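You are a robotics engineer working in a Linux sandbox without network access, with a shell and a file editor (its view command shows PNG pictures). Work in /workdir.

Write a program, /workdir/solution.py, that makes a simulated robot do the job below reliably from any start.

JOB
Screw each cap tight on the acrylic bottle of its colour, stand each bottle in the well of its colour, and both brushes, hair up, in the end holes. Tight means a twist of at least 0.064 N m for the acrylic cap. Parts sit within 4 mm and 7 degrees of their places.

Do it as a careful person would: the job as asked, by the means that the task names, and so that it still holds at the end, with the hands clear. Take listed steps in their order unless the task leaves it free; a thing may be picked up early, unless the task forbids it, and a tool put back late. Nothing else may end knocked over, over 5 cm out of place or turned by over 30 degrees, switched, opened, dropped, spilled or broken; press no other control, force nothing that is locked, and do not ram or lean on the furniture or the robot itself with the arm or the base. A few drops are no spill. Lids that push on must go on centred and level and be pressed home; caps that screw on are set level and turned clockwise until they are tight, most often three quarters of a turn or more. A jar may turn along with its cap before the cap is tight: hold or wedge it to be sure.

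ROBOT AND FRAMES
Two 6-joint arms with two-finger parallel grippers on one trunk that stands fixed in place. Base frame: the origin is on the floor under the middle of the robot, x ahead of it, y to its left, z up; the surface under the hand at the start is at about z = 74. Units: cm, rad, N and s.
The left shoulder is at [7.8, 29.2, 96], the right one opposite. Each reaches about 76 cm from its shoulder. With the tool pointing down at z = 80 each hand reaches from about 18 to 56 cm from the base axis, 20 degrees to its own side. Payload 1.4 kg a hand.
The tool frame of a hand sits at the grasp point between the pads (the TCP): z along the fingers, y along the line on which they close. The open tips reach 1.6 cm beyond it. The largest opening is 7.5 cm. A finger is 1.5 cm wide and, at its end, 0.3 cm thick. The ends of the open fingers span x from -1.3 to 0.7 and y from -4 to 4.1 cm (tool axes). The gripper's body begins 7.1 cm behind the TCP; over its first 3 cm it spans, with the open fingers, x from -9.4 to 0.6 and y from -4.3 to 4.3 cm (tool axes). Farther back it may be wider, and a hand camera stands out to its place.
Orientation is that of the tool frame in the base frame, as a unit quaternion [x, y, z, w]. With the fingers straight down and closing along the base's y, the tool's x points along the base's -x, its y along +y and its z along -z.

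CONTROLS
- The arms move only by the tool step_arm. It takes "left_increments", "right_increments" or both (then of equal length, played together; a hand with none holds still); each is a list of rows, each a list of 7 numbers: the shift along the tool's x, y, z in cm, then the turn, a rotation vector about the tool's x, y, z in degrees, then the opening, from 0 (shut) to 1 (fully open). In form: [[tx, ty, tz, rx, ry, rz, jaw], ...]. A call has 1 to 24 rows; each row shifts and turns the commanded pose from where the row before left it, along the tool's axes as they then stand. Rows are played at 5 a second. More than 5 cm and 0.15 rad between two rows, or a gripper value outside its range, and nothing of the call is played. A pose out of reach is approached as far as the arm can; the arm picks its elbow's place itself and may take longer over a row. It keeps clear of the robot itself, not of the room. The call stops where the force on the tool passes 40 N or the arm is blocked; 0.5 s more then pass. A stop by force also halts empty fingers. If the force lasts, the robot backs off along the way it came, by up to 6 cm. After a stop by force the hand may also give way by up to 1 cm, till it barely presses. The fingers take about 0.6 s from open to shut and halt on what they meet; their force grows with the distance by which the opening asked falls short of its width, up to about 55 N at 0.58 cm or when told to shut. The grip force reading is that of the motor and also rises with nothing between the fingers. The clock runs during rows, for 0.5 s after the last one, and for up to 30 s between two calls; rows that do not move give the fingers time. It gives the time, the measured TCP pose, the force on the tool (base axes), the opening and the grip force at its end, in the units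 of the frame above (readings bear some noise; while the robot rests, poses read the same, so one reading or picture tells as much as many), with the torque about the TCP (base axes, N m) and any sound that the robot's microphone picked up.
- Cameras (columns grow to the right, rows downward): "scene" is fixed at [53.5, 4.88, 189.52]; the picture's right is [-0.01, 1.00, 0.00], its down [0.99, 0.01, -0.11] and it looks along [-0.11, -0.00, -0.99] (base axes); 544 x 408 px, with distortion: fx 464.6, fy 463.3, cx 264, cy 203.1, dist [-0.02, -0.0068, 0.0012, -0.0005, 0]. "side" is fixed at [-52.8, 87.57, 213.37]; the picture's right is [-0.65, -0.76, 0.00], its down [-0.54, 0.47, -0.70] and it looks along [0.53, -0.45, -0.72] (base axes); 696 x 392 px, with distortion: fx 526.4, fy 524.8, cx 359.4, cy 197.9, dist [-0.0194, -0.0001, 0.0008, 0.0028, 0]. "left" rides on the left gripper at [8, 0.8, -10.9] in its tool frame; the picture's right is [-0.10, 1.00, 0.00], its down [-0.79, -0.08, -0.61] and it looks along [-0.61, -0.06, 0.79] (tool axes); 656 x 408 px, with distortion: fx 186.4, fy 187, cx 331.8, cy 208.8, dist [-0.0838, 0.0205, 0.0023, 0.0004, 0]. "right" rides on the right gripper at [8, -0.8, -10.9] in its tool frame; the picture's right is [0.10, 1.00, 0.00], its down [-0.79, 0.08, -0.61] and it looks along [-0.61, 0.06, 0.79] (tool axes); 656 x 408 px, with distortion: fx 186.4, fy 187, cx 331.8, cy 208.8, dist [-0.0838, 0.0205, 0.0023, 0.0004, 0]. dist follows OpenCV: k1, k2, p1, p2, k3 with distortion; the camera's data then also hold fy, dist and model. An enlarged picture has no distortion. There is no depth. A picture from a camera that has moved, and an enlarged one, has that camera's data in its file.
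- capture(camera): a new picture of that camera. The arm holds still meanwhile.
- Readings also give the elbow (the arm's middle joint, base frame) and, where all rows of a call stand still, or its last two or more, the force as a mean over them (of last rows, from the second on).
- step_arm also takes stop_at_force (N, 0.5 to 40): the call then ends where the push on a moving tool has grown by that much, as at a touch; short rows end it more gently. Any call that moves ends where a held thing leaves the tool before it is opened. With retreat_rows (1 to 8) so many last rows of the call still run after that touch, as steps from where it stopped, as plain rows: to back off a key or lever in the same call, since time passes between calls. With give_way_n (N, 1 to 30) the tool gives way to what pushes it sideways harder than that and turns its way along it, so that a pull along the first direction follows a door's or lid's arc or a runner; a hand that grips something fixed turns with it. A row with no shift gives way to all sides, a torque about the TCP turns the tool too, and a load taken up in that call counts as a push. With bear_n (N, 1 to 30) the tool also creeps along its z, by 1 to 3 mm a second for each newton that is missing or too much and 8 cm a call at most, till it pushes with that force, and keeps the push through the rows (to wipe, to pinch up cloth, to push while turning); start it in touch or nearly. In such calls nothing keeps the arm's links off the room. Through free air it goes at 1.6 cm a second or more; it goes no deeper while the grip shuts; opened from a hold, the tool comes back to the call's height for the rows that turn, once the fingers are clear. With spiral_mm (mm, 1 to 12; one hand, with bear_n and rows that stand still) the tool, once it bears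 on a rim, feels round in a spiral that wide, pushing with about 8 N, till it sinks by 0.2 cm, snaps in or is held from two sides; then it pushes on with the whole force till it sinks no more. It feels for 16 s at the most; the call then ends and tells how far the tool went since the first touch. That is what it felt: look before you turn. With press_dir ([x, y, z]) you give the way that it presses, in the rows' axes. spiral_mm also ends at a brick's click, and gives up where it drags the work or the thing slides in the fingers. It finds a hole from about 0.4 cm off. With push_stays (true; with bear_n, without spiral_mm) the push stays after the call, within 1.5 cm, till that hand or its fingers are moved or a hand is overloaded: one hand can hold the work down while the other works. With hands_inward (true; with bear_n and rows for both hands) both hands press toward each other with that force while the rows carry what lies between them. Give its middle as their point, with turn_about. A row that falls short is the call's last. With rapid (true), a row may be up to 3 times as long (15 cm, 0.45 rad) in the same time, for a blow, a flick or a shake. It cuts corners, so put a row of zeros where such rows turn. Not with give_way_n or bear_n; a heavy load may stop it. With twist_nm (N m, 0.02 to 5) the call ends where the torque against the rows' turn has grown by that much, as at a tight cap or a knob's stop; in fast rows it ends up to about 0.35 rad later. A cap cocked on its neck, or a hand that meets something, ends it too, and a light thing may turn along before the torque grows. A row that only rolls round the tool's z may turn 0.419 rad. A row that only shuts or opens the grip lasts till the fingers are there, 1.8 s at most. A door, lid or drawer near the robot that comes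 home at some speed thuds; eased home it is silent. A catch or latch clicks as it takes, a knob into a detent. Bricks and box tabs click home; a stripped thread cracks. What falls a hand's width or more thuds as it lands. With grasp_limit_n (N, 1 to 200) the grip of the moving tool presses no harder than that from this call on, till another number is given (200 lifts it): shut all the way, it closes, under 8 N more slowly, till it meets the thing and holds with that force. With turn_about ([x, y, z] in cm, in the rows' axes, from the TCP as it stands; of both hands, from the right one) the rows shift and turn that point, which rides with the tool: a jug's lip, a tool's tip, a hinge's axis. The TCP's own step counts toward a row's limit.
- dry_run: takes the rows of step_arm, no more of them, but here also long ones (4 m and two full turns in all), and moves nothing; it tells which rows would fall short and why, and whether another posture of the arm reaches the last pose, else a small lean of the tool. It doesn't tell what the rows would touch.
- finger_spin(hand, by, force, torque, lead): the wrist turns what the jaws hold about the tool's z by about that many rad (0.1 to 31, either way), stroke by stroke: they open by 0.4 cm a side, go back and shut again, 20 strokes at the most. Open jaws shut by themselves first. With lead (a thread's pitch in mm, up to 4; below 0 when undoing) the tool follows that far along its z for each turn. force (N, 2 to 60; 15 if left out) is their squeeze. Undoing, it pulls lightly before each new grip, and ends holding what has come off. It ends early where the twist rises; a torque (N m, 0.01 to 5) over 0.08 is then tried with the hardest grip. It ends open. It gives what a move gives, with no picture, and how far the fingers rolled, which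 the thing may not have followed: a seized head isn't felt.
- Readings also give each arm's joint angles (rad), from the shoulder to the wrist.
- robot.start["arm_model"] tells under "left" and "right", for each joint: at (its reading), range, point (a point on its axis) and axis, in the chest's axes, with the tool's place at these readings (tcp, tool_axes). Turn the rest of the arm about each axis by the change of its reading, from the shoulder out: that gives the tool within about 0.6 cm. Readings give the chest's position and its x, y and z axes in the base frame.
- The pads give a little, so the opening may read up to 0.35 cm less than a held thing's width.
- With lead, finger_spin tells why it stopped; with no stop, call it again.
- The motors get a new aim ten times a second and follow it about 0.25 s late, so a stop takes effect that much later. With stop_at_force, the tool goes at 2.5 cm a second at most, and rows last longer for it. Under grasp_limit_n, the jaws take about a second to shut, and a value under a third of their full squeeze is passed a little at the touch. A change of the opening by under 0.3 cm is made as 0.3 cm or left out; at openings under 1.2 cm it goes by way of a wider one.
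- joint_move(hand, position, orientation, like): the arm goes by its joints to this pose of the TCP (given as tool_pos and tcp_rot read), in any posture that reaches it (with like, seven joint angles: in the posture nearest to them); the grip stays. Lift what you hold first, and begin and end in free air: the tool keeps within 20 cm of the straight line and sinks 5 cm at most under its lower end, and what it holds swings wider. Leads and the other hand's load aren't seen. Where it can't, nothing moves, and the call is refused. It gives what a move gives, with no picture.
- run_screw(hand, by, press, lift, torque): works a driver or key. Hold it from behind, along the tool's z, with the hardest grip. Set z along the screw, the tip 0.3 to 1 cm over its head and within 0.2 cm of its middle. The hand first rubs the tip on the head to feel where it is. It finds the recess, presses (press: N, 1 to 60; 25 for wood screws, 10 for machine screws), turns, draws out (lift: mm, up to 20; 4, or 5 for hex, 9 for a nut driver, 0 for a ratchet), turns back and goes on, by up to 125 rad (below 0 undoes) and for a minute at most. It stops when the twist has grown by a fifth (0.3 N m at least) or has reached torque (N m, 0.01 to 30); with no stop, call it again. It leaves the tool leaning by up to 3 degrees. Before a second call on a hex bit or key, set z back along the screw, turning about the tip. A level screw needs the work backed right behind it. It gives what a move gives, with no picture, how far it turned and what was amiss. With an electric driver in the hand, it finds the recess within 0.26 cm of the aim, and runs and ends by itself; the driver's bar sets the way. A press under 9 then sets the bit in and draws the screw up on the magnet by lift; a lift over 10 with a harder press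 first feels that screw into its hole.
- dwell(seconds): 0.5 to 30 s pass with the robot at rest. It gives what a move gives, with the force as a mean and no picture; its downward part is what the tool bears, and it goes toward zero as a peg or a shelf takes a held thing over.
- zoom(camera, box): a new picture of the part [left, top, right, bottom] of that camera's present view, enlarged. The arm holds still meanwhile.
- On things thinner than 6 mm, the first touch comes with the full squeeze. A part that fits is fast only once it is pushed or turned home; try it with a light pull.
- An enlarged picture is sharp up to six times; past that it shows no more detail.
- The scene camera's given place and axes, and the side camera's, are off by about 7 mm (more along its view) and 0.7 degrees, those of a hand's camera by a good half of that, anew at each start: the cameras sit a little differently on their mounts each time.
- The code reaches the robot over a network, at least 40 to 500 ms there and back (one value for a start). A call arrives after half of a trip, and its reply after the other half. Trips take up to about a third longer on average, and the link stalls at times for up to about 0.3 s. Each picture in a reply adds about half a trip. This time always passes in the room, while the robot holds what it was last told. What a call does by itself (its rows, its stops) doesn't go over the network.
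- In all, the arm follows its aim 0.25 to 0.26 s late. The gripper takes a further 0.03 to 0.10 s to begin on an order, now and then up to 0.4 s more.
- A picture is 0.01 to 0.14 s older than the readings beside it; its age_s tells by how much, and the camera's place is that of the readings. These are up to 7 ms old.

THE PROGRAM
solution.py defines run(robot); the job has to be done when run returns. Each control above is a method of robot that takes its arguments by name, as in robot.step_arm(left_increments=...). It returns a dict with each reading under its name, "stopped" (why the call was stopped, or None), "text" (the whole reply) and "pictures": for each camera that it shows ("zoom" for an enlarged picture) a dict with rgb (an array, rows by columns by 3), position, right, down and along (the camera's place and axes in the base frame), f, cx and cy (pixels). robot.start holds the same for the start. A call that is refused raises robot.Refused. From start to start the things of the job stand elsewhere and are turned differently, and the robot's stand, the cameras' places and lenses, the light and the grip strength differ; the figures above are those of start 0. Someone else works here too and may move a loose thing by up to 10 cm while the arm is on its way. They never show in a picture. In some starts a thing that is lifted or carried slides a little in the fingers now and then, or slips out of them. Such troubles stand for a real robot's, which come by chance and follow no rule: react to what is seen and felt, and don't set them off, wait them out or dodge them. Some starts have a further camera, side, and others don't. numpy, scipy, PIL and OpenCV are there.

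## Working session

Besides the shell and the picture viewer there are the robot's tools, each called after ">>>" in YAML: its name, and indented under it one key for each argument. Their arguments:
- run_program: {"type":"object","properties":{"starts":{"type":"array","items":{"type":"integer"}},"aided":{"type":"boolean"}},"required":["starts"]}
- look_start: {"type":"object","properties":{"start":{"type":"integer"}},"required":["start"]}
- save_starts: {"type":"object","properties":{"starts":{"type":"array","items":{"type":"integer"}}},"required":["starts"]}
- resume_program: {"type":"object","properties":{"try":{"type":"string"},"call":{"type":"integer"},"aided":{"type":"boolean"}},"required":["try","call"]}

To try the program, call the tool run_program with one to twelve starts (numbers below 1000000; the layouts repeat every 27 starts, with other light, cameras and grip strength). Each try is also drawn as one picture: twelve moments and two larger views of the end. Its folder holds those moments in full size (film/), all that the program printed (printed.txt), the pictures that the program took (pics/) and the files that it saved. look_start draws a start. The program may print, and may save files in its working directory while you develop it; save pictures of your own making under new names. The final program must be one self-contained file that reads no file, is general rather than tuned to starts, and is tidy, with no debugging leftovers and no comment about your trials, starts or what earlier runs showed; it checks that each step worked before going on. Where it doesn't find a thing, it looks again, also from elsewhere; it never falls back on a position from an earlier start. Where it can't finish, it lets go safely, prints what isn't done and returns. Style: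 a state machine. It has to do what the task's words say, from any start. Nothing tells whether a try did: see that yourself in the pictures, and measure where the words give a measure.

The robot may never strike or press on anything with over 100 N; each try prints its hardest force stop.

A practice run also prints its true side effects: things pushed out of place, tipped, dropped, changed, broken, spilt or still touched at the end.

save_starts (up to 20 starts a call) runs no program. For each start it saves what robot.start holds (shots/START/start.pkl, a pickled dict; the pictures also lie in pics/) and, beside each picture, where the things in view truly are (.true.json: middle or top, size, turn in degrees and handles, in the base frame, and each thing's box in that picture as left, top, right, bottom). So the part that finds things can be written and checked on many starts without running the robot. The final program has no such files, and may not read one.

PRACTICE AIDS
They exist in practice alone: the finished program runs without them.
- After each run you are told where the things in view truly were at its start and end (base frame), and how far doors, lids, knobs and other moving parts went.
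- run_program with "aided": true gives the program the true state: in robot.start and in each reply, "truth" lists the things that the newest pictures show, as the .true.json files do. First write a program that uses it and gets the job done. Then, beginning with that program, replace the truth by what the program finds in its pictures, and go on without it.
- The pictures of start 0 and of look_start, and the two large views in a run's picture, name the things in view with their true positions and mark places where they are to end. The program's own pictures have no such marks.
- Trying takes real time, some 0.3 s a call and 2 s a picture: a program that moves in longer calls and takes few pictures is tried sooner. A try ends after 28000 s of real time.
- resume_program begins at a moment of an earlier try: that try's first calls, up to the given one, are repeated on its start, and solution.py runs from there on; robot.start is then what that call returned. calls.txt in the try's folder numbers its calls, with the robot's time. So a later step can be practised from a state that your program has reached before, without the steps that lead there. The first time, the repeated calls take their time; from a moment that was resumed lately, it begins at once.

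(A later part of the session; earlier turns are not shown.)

```bash
cd /workdir; cat parts/70*
```

```text
# ---------------------------------------------------------------- planning

BACK_OFF = 3.2                          # cm before a grasp
JAW_ROOM, RELEASE_ROOM = 1.6, 0.9       # cm by which the jaws are wider than a thing, before and after holding it
LEAST_ROOM, LEAST_CLEARANCE = 0.06, 0.15
TOWARD_CAMERA = unit([8, 0, -10.9])     # from the TCP, in tool axes
AZIMUTHS = degrees(0, 345, 15)
DRIFTS = np.vstack([np.zeros(3), 1.5 * about(2, AZIMUTHS[::3])[..., 0]])
TURNING_STEP = np.radians(10)
TUCKED = backward(1, arm_root(1) + [25, 0, 4], TOOL_DOWN)[1:]
PARKED = np.array([-1.18, -0.08, 1.68, 1.32, 0.59, -1.82])      # out at the side, with the camera on the board


@dataclass
class Transfer:
    """One way to take a thing to a goal."""
    arm: Arm
    thing: Thing
    goal: Thing
    held: Thing                         # the thing in tool axes
    width: float
    pick: np.ndarray                    # joint angles at the grasp
    cost: float
    onto: Thing = None                  # the bottle, if the goal is on its neck


def frame_of(axis):
    return np.stack([*across(axis), axis], -1)


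def holds_of(thing):
    """Ways in which a thing can lie between the jaws: (the thing in tool axes, its width there, a cost)."""
    axes = about(1, degrees(-175, 180, 5)) @ -UP
    end_on = (np.abs(axes @ TOWARD_CAMERA) > 0.87) & (thing.shape is not CAP)       # and thus hard to measure
    return [(replace(thing, middle=depth * UP + (thing.shape.length / 2 - height) * axis, axis=axis), width, fee + more)
            for height, depth, width, fee in thing.shape.grips for axis, more in zip(axes, 1.5 * end_on)]


def pose_to_hold(thing, held, axes):
    """The tool pose nearest to the given axes at which what is held coincides with a thing."""
    axes = turn_onto(axes @ held.axis, thing.axis) @ axes
    return thing.middle - axes @ held.middle, axes


def lifted(arm, tcp, height):
    """A TCP higher up, and drawn out from under the edge of the robot's bar."""
    free = (BAR_ROOM[-1].sum(0) + arm.shift)[0] + 2.2
    return tcp + height * UP + np.clip(free - tcp[..., :1], 0, 0.8 * height) * [1, 0, 0]


def best_poses(arm, thing, holds, spare, solids, strictness=1.0):
    """For each hold, the cost and the joint angles of the best way to have the hand on a thing."""
    helds, widths, fees = (np.array(part)[:, None] for part in zip(*holds))
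    frames = frame_of(np.array([held.axis for held in helds[:, 0]]))
    axes = frame_of(thing.axis) @ about(2, AZIMUTHS) @ inverse(frames)[:, None]
    tcp = thing.middle - apply(axes, np.array([held.middle for held in helds[:, 0]])[:, None])
    q = arm.joints(np.stack([tcp, tcp - BACK_OFF * axes[..., 2], lifted(arm, tcp, 4.5), lifted(arm, tcp, 8)]), axes)
    if thing.shape is not BRUSH or thing.tilt() > 0.5:
        q[3] = np.where(joint_room(q[3])[..., None] > joint_room(q[2])[..., None].clip(0, 0.3), q[3], q[2])
    room, lean = joint_room(q).min(0), np.arccos(np.clip(-axes[..., 2, 2], -1, 1))
    clear = np.zeros(room.shape)
    for width in np.unique(widths):
        trial = (room > strictness * LEAST_ROOM) & (lean < 1.6) & (widths == width)
        clear[trial] = np.vstack([clearance(arm, q[:, trial], width + spare, solids),
                                  clearance(arm, q[:1, trial], width - 0.15, solids),
                                  clearance(arm, q[:2, trial], width + spare, thing.solids())]).min(0)
    cost = (3 * np.maximum(0.3 - room, 0) + 0.7 * np.maximum(1.0 - clear, 0) + 0.25 * lean + 0.3 * lean ** 2
            + 0.06 * np.abs(q[0, ..., 5]) + 0.1 * np.abs(q[0, ..., 4] - np.pi / 2) + fees)
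    if thing.tilt() < 0.05 and thing.at(0)[2] > BOARD_Z + 0.4:      # necks and wells want a straight push
        cost += {CAP: 6, CAPPED: 2.5}.get(thing.shape, 0) * np.maximum(lean - 0.2, 0)
    cost = np.where(clear > strictness * LEAST_CLEARANCE, cost, np.inf)
    best = np.arange(len(holds)), cost.argmin(1)
    return cost[best], q[0][best]


def turning_arc(scene, arm, bottle, without):
    """Tool axes along a clockwise stroke round the cap of a bottle; None if there is little room for one."""
    outward = np.arctan2(*(bottle.middle - arm_root(arm.side))[1::-1])
    height, depth, width, _ = CAP_GRIP
    axes = tool_axes(outward - TURNING_STEP * np.arange(-12, 13), 0.0)
    q = arm.joints(bottle.at(CAP_TIGHT + height + depth + np.array([[0], [BACK_OFF]])), axes)
    free = joint_room(q).min(0) > 0.1
    free[free] = clearance(arm, q[0, free], width + JAW_ROOM, scene.obstacles(arm, without)) > 0.4
    runs = np.split(np.arange(len(free)), np.flatnonzero(np.diff(free)) + 1)
    longest = max(runs, key=lambda run: free[run].sum())
    return axes[longest[max(len(longest) // 2 - 8, 0):][:16]] if free[longest].sum() >= 13 else None


def turners(scene, bottle, without):
    """The arms that can turn the cap of a bottle where it stands, each with its stroke, the best first."""
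    if bottle.tilt() > 0.1 or scene.inside_board(bottle.middle) < 2.2:
        return []
    arcs = [(arm, turning_arc(scene, arm, bottle, without)) for arm in scene.arms]
    return sorted([(arm, arc) for arm, arc in arcs if arc is not None],
                  key=lambda option: 0.1 * abs(norm(bottle.middle - arm_root(option[0].side)) - 36) - len(option[1]))


def free_places(scene, thing, toward, count):
    """Free places on the board with their costs, the handiest for a thing on its way toward a point first."""
    feet = scene.on_board(np.arange(-13, 14, 2.0), np.arange(-36, 37, 2.0), BOARD_Z)
    solids = [solid for solid in scene.solids([thing]) if solid.half.max() < 30]
    room = np.min([solid.distance(feet + height * UP) for solid in solids for height in (0.5, 1.6)], axis=0)
    reach = [norm((feet - arm_root(side))[:, :2]) for side in (np.sign(thing.middle[1]), np.sign(toward[1]))]
    cost = (0.25 * np.maximum(7 - room, 0) + 0.15 * np.maximum(7 - scene.inside_board(feet), 0)
            + 0.1 * np.maximum(27 - feet[:, 0], 0) + 0.005 * (norm(feet - toward) + norm(feet - thing.middle)))
    cost += sum(0.5 * np.maximum(16 - norm(feet - other.middle), 0) for other in scene.lost)
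    order = np.argsort(cost + sum(0.05 * np.maximum(np.abs(r - 35) - 8, 0) for r in reach))
    chosen = []
    for i in order[room[order] > 3.4]:
        if len(chosen) < count and all(norm(feet[i] - other) > 5 for other, _ in chosen):
            chosen.append((feet[i], cost[i]))
    return chosen


def stopovers(scene, thing, toward):
    """Poses in which a thing can be set down, with their costs: first none, then standing ones, then lying ones."""
    yield []
    if thing.shape is not BRUSH:
        yield [(thing.put(foot), cost) for foot, cost in free_places(scene, thing, toward, 22)]
    solids = [solid for solid in scene.solids([thing]) if solid.half.max() < 30]
    lying = [(replace(thing, middle=foot + thing.shape.radius * UP, axis=axis), cost + 1)
             for foot, cost in free_places(scene, thing, toward, 7) for axis in about(2, AZIMUTHS[::3]) @ [1.0, 0, 0]]
    yield [(pose, cost) for pose, cost in lying if min(s.distance(pose.balls()[0]).min() for s in solids) > 2.5]


def next_transfer(scene, thing, toward, goal=None, suits=None):
    """The first step of the cheapest way to take a thing to a goal, or else to any free place that suits."""
    holds = holds_of(thing)
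    obstacles = [scene.obstacles(arm, [thing]) for arm in scene.arms]

    def ways(pose, spare):
        options = [best_poses(arm, pose, holds, spare, solids) for arm, solids in zip(scene.arms, obstacles)]
        return [np.concatenate(part) for part in zip(*options)]

    first, picks = ways(thing.righted(), JAW_ROOM)
    first = first + np.random.default_rng(thing.failures).uniform(0, 0.4 * thing.failures, len(first))
    poses, costs, fees, ends, best = [], [], [], [], None
    if goal is not None:
        poses, costs, fees, ends = [goal], [1.3 * ways(goal, RELEASE_ROOM)[0]], [0.0], [0.0]
    for more in stopovers(scene, thing, toward) if np.isfinite(first).any() else []:
        for pose, fee in more:
            poses, costs, fees = poses + [pose], costs + [ways(pose, JAW_ROOM)[0]], fees + [fee]
            ends.append(0.0 if goal is None and pose.tilt() < 0.1 and suits(pose) else np.inf)
        if not poses:
            continue
        table, left = np.array(costs), np.array(ends)
        for _ in range(2):
            left = np.minimum(left, (1 + (table[:, None] + table).min(2) ** 2 + fees + left).min(1))
        total = 1 + (first + table) ** 2 + (fees + left)[:, None]
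        place, way = np.unravel_index(total.argmin(), total.shape)
        if np.isfinite(total[place, way]):
            arm, hold = divmod(way, len(holds))
            best = Transfer(scene.arms[arm], thing, poses[place], *holds[hold][:2], picks[way], total[place, way])
            if best.cost < (12 if more or thing.shape is BRUSH else 2.8):
                break
    return best


def toward_capping(scene, bottle, cap):
    """The next transfer on the way to having a cap on its bottle, at a place where it can be turned."""
    def turnable(pose):
        return bool(turners(scene, pose, [bottle, cap]))

    if not turnable(bottle):
        return next_transfer(scene, bottle, bottle.middle if cap.middle is None else cap.middle, suits=turnable)
    if cap.is_askew():
        return next_transfer(scene, cap, bottle.middle, suits=lambda pose: True)
    goal = cap.put(bottle.at(CAP_SET))
    transfer = next_transfer(scene, cap, bottle.middle, goal)
    return transfer and replace(transfer, onto=bottle if transfer.goal is goal else None)


def toward_home(scene, thing):
    """The next transfer on the way to a bottle's well, or to the handier of the free holes."""
    free = [foot for foot in scene.homes(thing)
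            if all(solid.distance(foot + 7.5 * UP) > 0 for solid in scene.clutter([thing]))]
    transfers = [next_transfer(scene, thing, foot, thing.put(foot)) for foot in free]
    return min(filter(None, transfers), key=lambda transfer: transfer.cost, default=None)


def handiest(scene, arm, goals):
    """Of some goals with their costs, the best for what a hand holds, and the joint angles there."""
    solids, hold = scene.obstacles(arm), [(arm.load, arm.gap, 0.0)]
    goals = goals + [(replace(goal, middle=goal.middle + 0.3 * UP, axis=unit(UP + 0.45 * way)), fee + 0.9)
                     for goal, fee in goals if goal.shape is CAP and goal.tilt() < 0.01 and goal.at(0)[2] < BOARD_Z + 1
                     for way in about(2, AZIMUTHS[::3])[..., 0]]          # a cap set down askew drops onto its rim
    options = [(*best_poses(arm, goal, hold, RELEASE_ROOM, solids, 0.3), goal, fee) for goal, fee in goals]
    cost, q, goal, _ = min(options, key=lambda option: option[0][0] + option[3])
    if np.isinf(cost[0]):
        raise Trouble(f"the {arm.name} hand can't set down the {goal.shape.name} as it holds it")
    return goal, q[0]


def make_room(scene, plan, things):
    """A transfer that takes away a neighbour which keeps a plan for some things from working."""
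    def distance(other):
        return min(norm(other.middle - thing.middle) for thing in things if thing.middle is not None)

    def works_without(others):
        with scene.hiding(others):
            return plan(scene, *things) is not None

    near = sorted([other for other in scene.usable() if other not in things and not scene.is_home(other)
                   and distance(other) < 22], key=distance)
    if not near or not works_without(near):
        return None
    near = [other for other in near if works_without([other])] or near
    transfers = (next_transfer(scene, other, other.middle, suits=lambda pose: distance(pose) > 22) for other in near)
    return next(filter(None, transfers), None)


def rise(arm, q, height, drift=DRIFTS[0]):
    """Joint angles up from q, with a drift at first, until hand and load are above a height; None if out of reach."""
    tcp, axes = arm.pose(q)
    centres, radii = arm.balls(q, arm.opening, arm.load)
    lift = max(height - (centres[:, 2] - radii).min(), 0)
    lifts = np.linspace(0, lift, int(lift) + 2)[:, None, None]
    shifts = np.array(sorted(np.arange(-10, 16, 0.5), key=abs))[:, None] * unit((arm_root(arm.side) - tcp) * [1, 1, 0])
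    options = arm.joints(lifted(arm, tcp, lifts) + np.minimum(lifts / 3, 1) * drift + shifts, axes)
    room = np.minimum(joint_room(options), min(LEAST_ROOM, joint_room(q) - 0.005))
    way = options[np.arange(len(options)), room.argmax(1)]
    if room.max(1).min() < -0.3:
        return None
    return np.clip(way, np.minimum(JOINT_LOW + 0.01, q), np.maximum(JOINT_HIGH - 0.01, q))


def free_rise(arm, q, height, solids, least):
    """A rise that keeps a least clearance from the solids, straight up if possible; None if there is none."""
    ways = (rise(arm, q, height, drift) for drift in DRIFTS)
    return next((way for way in ways
                 if way is not None and clearance(arm, way, arm.opening, solids, arm.load).min() >= least), None)


def route(scene, arm, goal):
    """A path of joint angles to a goal: up, over everything, and down; None if there is none."""
    solids = scene.obstacles(arm) + scene.other_arms(arm)
    here, there = clearance(arm, np.array([arm.q, goal]), arm.opening, solids, arm.load)
    least = min(here - 0.1, there - 0.1, 0.2)
    for extra in (0, 2, 5, 9, 13) if there > -0.15 else ():
        up, down = (free_rise(arm, q, CEILING + extra, solids, least) for q in (arm.q, goal))
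        if up is None or down is None:
            continue
        tucked = [np.append(q[0], TUCKED + [-0.02 * extra, 0, 0, 0, 0]) for q in (up[-1], down[-1])]
        for stations in ([up[-1], down[-1]], [up[-1], (tucked[0] + tucked[1]) / 2, down[-1]],
                         [up[-1], *tucked, down[-1]]):
            over = np.vstack([np.linspace(a, b, 30) for a, b in zip(stations, stations[1:])])
            clear = clearance(arm, over, arm.opening, solids + [ceiling(CEILING - 1.5)], arm.load)
            if clear.min() > min(1.0, clear[0] - 0.05, clear[-1] - 0.05):
                return np.vstack([up, over, down[::-1]])
    return None


def viewpoints(scene, arm, target, distances, steepness, rng):
    """Joint angles, and the camera's places, at which a hand camera has a target in the clear part of its view."""
    count = 4000
    axes = tool_axes(rng.uniform(-2.2, 2.2, count), rng.uniform(-0.35, 1.2, count))
    axes = axes @ about(0, rng.uniform(-0.45, 0.45, count))
    eyes = target - axes @ unit([-0.2, 0, 1]) * rng.uniform(*distances, (count, 1))
    q = arm.joints(eyes - axes @ arm.camera.mount_place, axes)
    usable = np.flatnonzero((joint_room(q) > 0.15) & (unit(eyes - target)[:, 2] > steepness))[:500]
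    usable = usable[clearance(arm, q[usable], FULL_GAP, scene.obstacles(arm) + [ceiling(CEILING + 1)]) > 1.9]
    return q[usable], eyes[usable]
```

```bash
cd /workdir; cat parts/90* parts/95*
```

```text
# ------------------------------------------------------------------ skills

BODY_FORCE, HARDEST_GRIP = 25, 200      # N
SEATING_PUSH = 6
TAPS = (0.15, -0.15, 0)                 # cm beside the measured middle of a neck at which a cap is tried
RIM_BIASES = (0.1, 0.35, -0.2, 0.6)     # cm toward the camera at which a well or a hole is tried
TURNING_PUSH, HARDEST_PUSH = 27, 33     # N; the push wedges a bottle on the board, so that it doesn't turn along
TWIST = 0.068                           # N m at which a stroke ends
PITCH = 0.3                             # cm that a cap sinks in one turn
THREAD = 2 * np.pi * (CAP_SET - CAP_TIGHT) / PITCH
SLACKS = np.array([0.001, 0.3])         # cm by which a hand's own view, and the other hand's, may be off
LOAD_SPREADS = [(0.06, 0.1, 0.1, 0.008, 0.015),       # of a load that has stayed as it was,
                (0.1, 0.4, 0.4, 0.008, 0.015),        # of one that has slid,
                (0.1, 0.5, 0.6, 0.02, 0.2)]           # and of one that has turned, too
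TCP = np.zeros(3)


class Worker(Surveyor):
    """Takes things, sets them down and turns caps, checking each step by camera and by feel."""

    def come_over(self, arm, q, place):
        """Take a hand high above joint angles, and check that the things round a place are still there."""
        way = rise(arm, q, CEILING)
        if way is None:
            raise Trouble(f"the {arm.name} arm can't come down there")
        self.move(arm, way[-1])
        view = arm.camera.look(np.vstack([cube(place, 11), cube(arm.pose()[0], 3)]))
        for thing in self.scene.things():
            if thing.middle is not None and norm(thing.middle - place) < 24:
                sighting = refit(self.scene, thing, [view], self.rng, arm.load_solids(0.6))
                if sighting and sighting.is_absent():
                    self.scene.lose(thing)
                    raise Trouble(f"{thing} is no longer where it was")
        return view

    def inspect(self, arm, thing, view=None, shapes=None, watched=False):
        """Measure a resting thing from close by; where that shows too little, with the other hand's help."""
        views, faint = [view or arm.camera.look(thing.corners(1))], None
        solids, guess = self.scene.solids([thing]) + arm.load_solids(), self.scene.settled(thing)
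        for shift, helped in ((0.25, watched), (0.8, watched), (0.25, True)):
            if helped and len(views) == 1:
                views.append(self.watch(arm, thing.corners(1)))
            sighting = max((fit_thing(guess.shaped(shape), views, solids, resting_spread(guess, shift), self.rng,
                                      slack=SLACKS[:len(views)]) for shape in shapes or thing.looks()),
                           key=Sighting.merit)
            if sighting.fits():
                return thing.update(sighting.thing)
            if not faint and shift < 0.5 and sighting.bears_out():
                faint = sighting
        if faint:
            thing.update(faint.thing)
        elif not sighting.is_screened():
            self.scene.lose(thing)
            raise Trouble(f"{thing} is not to be seen where it should be")

    def inspect_load(self, arm, view):
        """Measure how a thing lies in the fingers; gives how far its ends have slid, or None if it isn't made out."""
        before, pose, load = arm.load, arm.pose(), arm.carried()
        for views in ([view, self.watch(arm, load.corners(1))], [view]):
            best, *looser = (fit_thing(load, views, self.scene.solids(), spread, self.rng, pose[1][:, 1],
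                                       SLACKS[:len(views)]) for spread in LOAD_SPREADS)
            for sighting in looser:
                if sighting.fit.share() > best.fit.share() + 0.07 and sighting.fit.count() > best.fit.count():
                    best = sighting
            if best.fits():
                arm.load = best.thing.seen_from(*pose)
                return norm(arm.load.at([0, before.shape.length]) - before.at([0, before.shape.length])).max()
        return None

    def approach(self, arm, tcp, axes, thing, width):
        """Bring the open jaws to just short of a grasp."""
        q = arm.joints(tcp - BACK_OFF * axes[:, 2], axes)
        self.come_over(arm, q, thing.middle)
        arm.grip(width + JAW_ROOM)
        self.move(arm, q, 2.0)

    def close_on(self, arm, tcp, axes, thing, width):
        if arm.settle(arm.glide(tcp, axes, 0.8), 0.09, TCP) > 0.45:
            arm.glide(tcp - BACK_OFF * axes[:, 2], axes)
            raise Trouble(f"the fingers don't get round {thing}")
        arm.grip(0, BODY_FORCE if width == BODY_GRIP[2] else HARDEST_GRIP)
        if abs(arm.gap + 0.1 - width) > 0.4:
            raise Trouble(f"the fingers have missed {thing}")

    def pick(self, transfer):
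        arm, thing = transfer.arm, transfer.thing
        tcp, axes = arm.pose(transfer.pick)
        self.approach(arm, tcp, axes, thing, transfer.width)
        for _ in range(3):
            self.inspect(arm, thing)
            planned, (tcp, axes) = tcp, pose_to_hold(thing.righted(), transfer.held, axes)
            q, solids = arm.joints(tcp, axes), self.scene.obstacles(arm, [thing])
            if min(clearance(arm, q, gap, solids) for gap in (arm.gap, transfer.width)) < -0.15:
                raise Trouble(f"there is no room for the fingers at {thing}")
            if norm(tcp - planned) < 0.35:
                break
            arm.glide(tcp - BACK_OFF * axes[:, 2], axes)
        self.close_on(arm, tcp, axes, thing, transfer.width)
        held = thing.seen_from(*arm.pose())
        arm.load = replace(held, middle=held.middle * [1, 0, 1], axis=unit(held.axis * [1, 0, 1]))
        thing.middle = None

    def hover(self, goal):
        """The height above a goal at which a load leaves a clear view of it."""
        return max(self.scene.depth_of(goal) + 1.6, 4.2)

    def bring(self, arm, goals):
        """Carry the load to a little above the handiest of some goals; gives that goal."""
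        for _ in range(4):
            goal, q = handiest(self.scene, arm, goals)
            tcp, axes = arm.pose(q)
            above = arm.joints(tcp + self.hover(goal) * UP, axes)
            if (self.inspect_load(arm, self.come_over(arm, above, goal.middle)) or 0) < 0.5:
                self.move(arm, above, 2.0)
                return goal
        raise Trouble(f"{arm.load} keeps sliding in the fingers")

    def sight_home(self, arm, foot, view):
        """Where a well or a hole lies as against the load, in the hand's own view or else in the other hand's."""
        scene, load = self.scene, arm.carried()
        stand = fit_stand(scene.stand, view, scene.clutter() + load.solids(), 0.25, self.rng)
        if stand:
            return stand.at(scene.stand.local(foot))
        view = self.watch(arm, np.vstack([load.corners(1), cube(foot, 8)]))
        if locate_camera(scene, view, (0.004, 0.2), self.rng):
            sighting = fit_thing(load, [view], scene.solids(), (0.2, 0.2, 0.2, 0.005, 0.005), self.rng)
            if sighting.fits():
                return foot - (sighting.thing.at(0) - load.at(0))
        raise Trouble("the stand is not to be seen where it should be")

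    def line_up(self, arm, goal, onto=None):
        """Measure the load and its goal in one picture, with one just over the other; gives the tool's goal."""
        scene = self.scene
        for _ in range(4):
            target = onto.corners(0.5) if onto else cube(goal.at(scene.depth_of(goal)), 5 * scene.is_home(goal))
            view, seen = arm.camera.look(np.vstack([arm.carried().corners(0.8), target])), goal
            if self.inspect_load(arm, view) is None and (onto or scene.is_home(goal)):
                raise Trouble(f"{arm.load} is not to be seen in the fingers")
            if onto:
                self.inspect(arm, onto, view, [BOTTLE])
                seen = goal.put(onto.at(CAP_SET))
            elif scene.is_home(goal):
                seen = goal.put(self.sight_home(arm, goal.at(0), view))
            tcp, axes = pose_to_hold(seen, arm.load, arm.pose()[1])
            if norm((arm.carried().at(0) - seen.at(0))[:2]) < 0.4:
                return tcp, axes
            arm.settle(arm.glide(tcp + self.hover(goal) * UP, axes), 0.15, arm.load.at(0))
        raise Trouble(f"{arm.load} can't be lined up with its place")

    def poise(self, arm, tcp, axes, depth):
        """Bring the load to rest just over the rim of its place."""
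        if arm.settle(arm.glide(tcp + (depth + 0.35) * UP, axes, 0.6), 0.07 if depth else 0.2, arm.load.at(0)) > 0.8:
            raise Trouble(f"something is in the way of {arm.load}")

    def sink(self, arm, tcp, axes, depth):
        """Go down step by step, with a push where the load sticks; gives the height that is left."""
        for height in np.linspace(depth + 0.35, -0.12, int(depth / 0.8) + 2)[1:]:
            arm.glide(tcp + height * UP, axes, 0.4)
            if arm.pose()[0][2] - tcp[2] > height + 0.35:
                arm.glide(tcp + height * UP, axes, 0.4, SEATING_PUSH)
                miss = arm.pose()[0] - tcp - height * UP
                if miss[2] > (0.35 if norm(miss[:2]) < 0.6 else -0.05):     # a load that tips on a rim drags the hand
                    break
        return arm.pose()[0][2] - tcp[2]

    def lower(self, arm, goal):
        """Take the load down to its goal; if it stays on a rim, lift it and try a little to one side."""
        depth = self.scene.depth_of(goal)
        for bias in RIM_BIASES:
            tcp, axes = self.line_up(arm, goal)
            tcp = tcp + bias * (depth > 0) * unit(axes @ TOWARD_CAMERA * [1, 1, 0])
            self.poise(arm, tcp, axes, depth)
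            if self.sink(arm, tcp, axes, depth) < max(depth - 3, 0.5):
                return
            arm.glide(tcp + self.hover(goal) * UP, axes)
        raise Trouble(f"{arm.load} doesn't go into its place")

    def hanging(self, arm, bottle):
        """A bottle as it hangs from the cap in the hand, in tool axes; None if it has not come up with the cap."""
        cap, pose = arm.carried(), arm.pose()
        points = np.vstack([thing.corners(0.5) for thing in (bottle, cap)])
        views, solids = [arm.camera.look(points), self.watch(arm, points)], self.scene.solids([bottle]) + cap.solids()
        hung, firm = bottle.put(cap.at(-CAP_SET), cap.axis), (0.1, 0.1, 0.08, 0.015, 0.015)
        standing, straight, askew = (fit_thing(guess, views, solids, spread, self.rng, pose[1][:, 1], SLACKS / 2)
                                     for guess, spread in ((bottle, firm), (hung, firm),
                                                           (hung, (0.1, 0.6, 0.15, 0.02, 0.13))))
        best = askew if askew.fit.share() > straight.fit.share() + 0.1 else straight
        return best.thing.seen_from(*pose) if best.fit.share() > 0.6 and best.merit() > standing.merit() else None

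    def seat(self, arm, goal, bottle):
        """Tap the cap in the hand onto a bottle's neck, until a light pull shows that the thread has taken it."""
        depth = self.scene.depth_of(goal)
        for attempt in range(5):
            tcp, axes = self.line_up(arm, goal, bottle)
            bottle.capping, bottle.turned = True, 0.0
            sideways = unit(axes[:, attempt % 2] * [1, 1, 0])
            for shift in TAPS:
                spot = tcp + shift * (1 + attempt // 2) * sideways
                self.poise(arm, spot, axes, depth)
                arm.glide(spot + 0.15 * UP, axes, 0.4)
                arm.glide(spot - 0.05 * attempt * UP, axes, 0.4, SEATING_PUSH)
            for lift in (1.5 * UP + 0.8 * axes[:, 1], self.hover(goal) * UP):
                arm.glide(tcp + 1.1 * UP, axes, 0.6)
                arm.glide(tcp + lift, axes, 0.6)
                held = self.hanging(arm, bottle)
                if held:
                    tcp, axes = pose_to_hold(bottle, held, axes)
                    arm.glide(tcp + 0.8 * UP, axes, 0.6)
                    arm.glide(tcp - 0.1 * UP, axes, 0.4)
                    return bottle.update(bottle.shaped(LOOSE))
        bottle.capping = False
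        raise Trouble(f"{arm.load} doesn't take on its bottle")

    def let_go(self, arm):
        """Open the fingers a little and draw them back."""
        tcp, axes = arm.pose()
        arm.load = None
        arm.grip(arm.gap + RELEASE_ROOM)
        arm.glide(tcp - BACK_OFF * axes[:, 2], axes)

    def place(self, arm, thing, goals, onto=None):
        goal = self.bring(arm, goals)
        if onto:
            self.seat(arm, goal, onto)
        else:
            self.lower(arm, goal)
            thing.update(goal.righted())
        self.let_go(arm)
        self.inspect(arm, onto or thing, shapes=onto and SCREWING)

    def back_out(self, arm):
        """Draw a hand away from the robot's bar if it has been halted there."""
        tcp, axes = arm.pose()
        if arm.fell_short and clearance(arm, arm.q, arm.gap, barred(arm), arm.load) < 1.5:
            arm.glide(tcp + [1.5, 0, 0], axes)

    def put_down_here(self, arm):
        """Lower the load until it touches whatever lies under it, and let go."""
        tcp, axes = arm.pose()
        path = arm.joints(tcp - np.arange(0, 50, 0.2)[:, None] * UP, axes)
        path = path[np.cumprod(joint_room(path) > -0.01) > 0]
        free = np.cumprod(clearance(arm, path, arm.gap, self.scene.obstacles(arm), arm.load) > 0.3).sum()
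        with suppress(Trouble):
            arm.follow(np.vstack([arm.q, path[:free]]), 0.8)
            arm.send(arm.aims_along(np.vstack([arm.q, path[free:free + 6]]), 0.15, 0.05, 0)[:24], stop_at_force=8)
        self.let_go(arm)

    def stroke(self, arm, tcp, arc, push):
        """Press the gripped cap down and turn it along an arc; gives the angle and whether the twist ended it."""
        sinking = np.outer(np.arange(len(arc)) * TURNING_STEP * PITCH / (2 * np.pi), UP)
        path = arm.joints(tcp - sinking, arc)
        arm.follow(path[:1], push=push)
        stopped = arm.send(arm.aims_along(path, 2.0, 0.125, push), twist_nm=TWIST)
        if stopped and "torque" not in stopped:
            raise Trouble(f"the {arm.name} arm was stopped: {stopped}")
        angle = norm(to_vector(arm.pose()[1] @ arc[0].T))
        if not stopped:
            arm.follow(path[-1:])
        arm.grip(CAP_GRIP[2] + JAW_ROOM)
        if stopped:
            arm.anchor()
        arm.follow(arm.joints(tcp, arc[min(int(angle / TURNING_STEP), len(arc) - 1)::-1]))
        return angle, bool(stopped)

    def tighten(self, bottle, arm, arc):
        """Turn a cap stroke by stroke to the end of its thread, until the twist has ended the strokes repeatedly."""
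        height, depth, width, _ = CAP_GRIP
        self.approach(arm, bottle.at(bottle.shape.rim + height + depth), arc[0], bottle, width)
        stops = 0
        while stops < (2 if bottle.turned > THREAD - 0.7 else 3) and bottle.turned < THREAD + 2.6:
            self.inspect(arm, bottle, shapes=SCREWING)
            tcp, left = bottle.at(bottle.shape.rim + height + depth), THREAD - bottle.turned
            self.close_on(arm, tcp, arc[0], bottle, width)
            steps = 3 if stops else max(int(left / TURNING_STEP) + 2, 3)
            angle, stopped = self.stroke(arm, tcp, arc[:steps + 1], TURNING_PUSH if left > 0 else HARDEST_PUSH)
            bottle.turned += angle
            stops = stops + stopped if stopped or left < 0.7 else 0
        arm.glide(arm.pose()[0] + BACK_OFF * UP, arc[0])
        self.inspect(arm, bottle, shapes=SCREWING, watched=True)
        if bottle.shape not in SCREWING[-2:]:
            bottle.turned = THREAD * (CAP_SET - bottle.shape.rim) / (CAP_SET - CAP_TIGHT)
            raise Trouble(f"the cap on {bottle} has not come down")
        bottle.update(bottle.shaped(CAPPED))
        bottle.capping = False
# ----------------------------------------------------------- state machine

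MOST_STEPS, MOST_SEARCHES, MOST_SETBACKS = 300, 3, 12


class State(Enum):
    START, SURVEY, CHOOSE, PICK, PLACE, TIGHTEN, RECOVER, VERIFY, FINISH, DONE = range(10)


class Job:
    """Each state is a method of the same name that gives the next state."""

    def __init__(self, robot):
        self.worker = Worker(robot)
        self.scene, self.state = self.worker.scene, State.START
        self.early_views = []               # pictures from before the first survey
        self.subject = None                 # the thing that is being worked on
        self.transfer, self.origin, self.turning = None, None, None
        self.searches = 0                   # surveys since anything was last moved
        self.setbacks = 0                   # troubles since a step last went well
        self.unloadings = 0                 # tries to get rid of what was last picked up

    def run(self):
        steps = 0
        while self.state is not State.DONE:
            steps += 1
            if steps > MOST_STEPS or self.setbacks > MOST_SETBACKS:
                self.state = State.FINISH
            try:
                self.state = getattr(self, self.state.name.lower())()
            except Exception as trouble:        # whatever went wrong, the hands have to be freed
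                print(f"{self.state.name}: {trouble}")
                self.setbacks += 1
                if self.subject:
                    self.subject.failures += 1
                self.state, self.subject = State.DONE if self.state is State.FINISH else State.RECOVER, None
        for line in self.undone() or ["All caps are tight, and all bottles and brushes stand in their places."]:
            print(line)

    def start(self):
        worker = self.worker
        for arm in worker.arms:
            arm.anchor()
        worker.park_both()
        self.scene.stand = self.scene.board = None
        worker.find_stand()
        self.early_views = [view for arm in worker.arms[::-1] for view in worker.calibrate(arm)]
        self.scene.hues = self.scene.stand.hues(self.early_views)
        return State.SURVEY

    def survey(self):
        self.searches += 1
        views, self.early_views = self.early_views, []
        self.worker.survey(views)
        self.scene.lay_rests()
        return State.SURVEY if self.scene.missing() and self.searches < MOST_SEARCHES else State.CHOOSE

    def choose(self):
        """Caps come first, then the wells, then the brushes; what can't be done now is passed over."""
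        scene, usable, self.subject = self.scene, self.scene.usable(), None
        bottles = [bottle for bottle in scene.bottles if bottle in usable]
        loose = [bottle for bottle in bottles if bottle.capping and bottle.shape is not BOTTLE]
        for bottle in loose:
            self.turning = next(iter(turners(scene, bottle, [bottle])), None)
            if self.turning:
                self.subject = bottle
                return State.TIGHTEN
        pairs = [(bottle, scene.caps[bottle.paint]) for bottle in bottles
                 if bottle in loose or scene.caps[bottle.paint] in usable]
        homeless = [thing for thing in usable if not thing.capping and not scene.is_home(thing)]
        for plan, cases in ((toward_capping, pairs),
                            (toward_home, [[thing] for thing in homeless if thing.shape is CAPPED]),
                            (toward_home, [[thing] for thing in homeless if thing.shape is BRUSH])):
            transfers = chain((plan(scene, *case) for case in cases), (make_room(scene, plan, case) for case in cases))
            self.transfer = next(filter(None, transfers), None)
            if self.transfer:
                self.subject, self.origin = self.transfer.thing, replace(self.transfer.thing)
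                return State.PICK
        return State.VERIFY

    def pick(self):
        self.searches = self.unloadings = 0
        self.worker.pick(self.transfer)
        return State.PLACE

    def place(self):
        transfer = self.transfer
        self.worker.place(transfer.arm, transfer.thing, [(transfer.goal, 0.0)], transfer.onto)
        self.setbacks = 0
        return State.CHOOSE

    def tighten(self):
        self.searches = 0
        self.worker.tighten(self.subject, *self.turning)
        self.setbacks = 0
        return State.CHOOSE

    def recover(self):
        self.unloadings += 1
        self.free_hands(self.unloadings < 4)
        return State.START if self.scene.hues is None else State.SURVEY

    def free_hands(self, with_care):
        """Set down what a hand still holds, and take the open fingers away from whatever they are at."""
        worker, origin = self.worker, self.origin
        for arm in [arm for arm in worker.arms if not arm.parked]:
            arm.anchor()
            worker.back_out(arm)
            if arm.load is not None and arm.gap > 0.5 and with_care:
                places = [*chain(*stopovers(self.scene, origin, origin.middle)), (origin.righted(), 1.0)]
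                worker.place(arm, self.transfer.thing, places)
            elif arm.load is not None and arm.gap > 0.5:
                worker.put_down_here(arm)
            elif arm.opening == 0:
                worker.let_go(arm)

    def verify(self):
        views, stand = [], self.scene.stand
        for y in (-10, 10, 0):
            views += filter(None, [self.worker.look_at(cube(stand.at([0, y, 7]), 10), (27, 34), views)])
        review(self.scene, views, self.worker.rng)
        return State.SURVEY if self.undone() and self.searches < MOST_SEARCHES else State.FINISH

    def finish(self):
        self.free_hands(False)
        self.worker.park_both()
        return State.DONE

    def undone(self):
        scene = self.scene
        lines = [f"Not done: the cap on {bottle} is not tight." for bottle in scene.bottles
                 if bottle.shape is not CAPPED or bottle.capping]
        return lines + [f"Not done: {thing} is not in its place." for thing in scene.bottles + scene.brushes
                        if not scene.is_home(thing)]


def run(robot):
    Job(robot).run()
```

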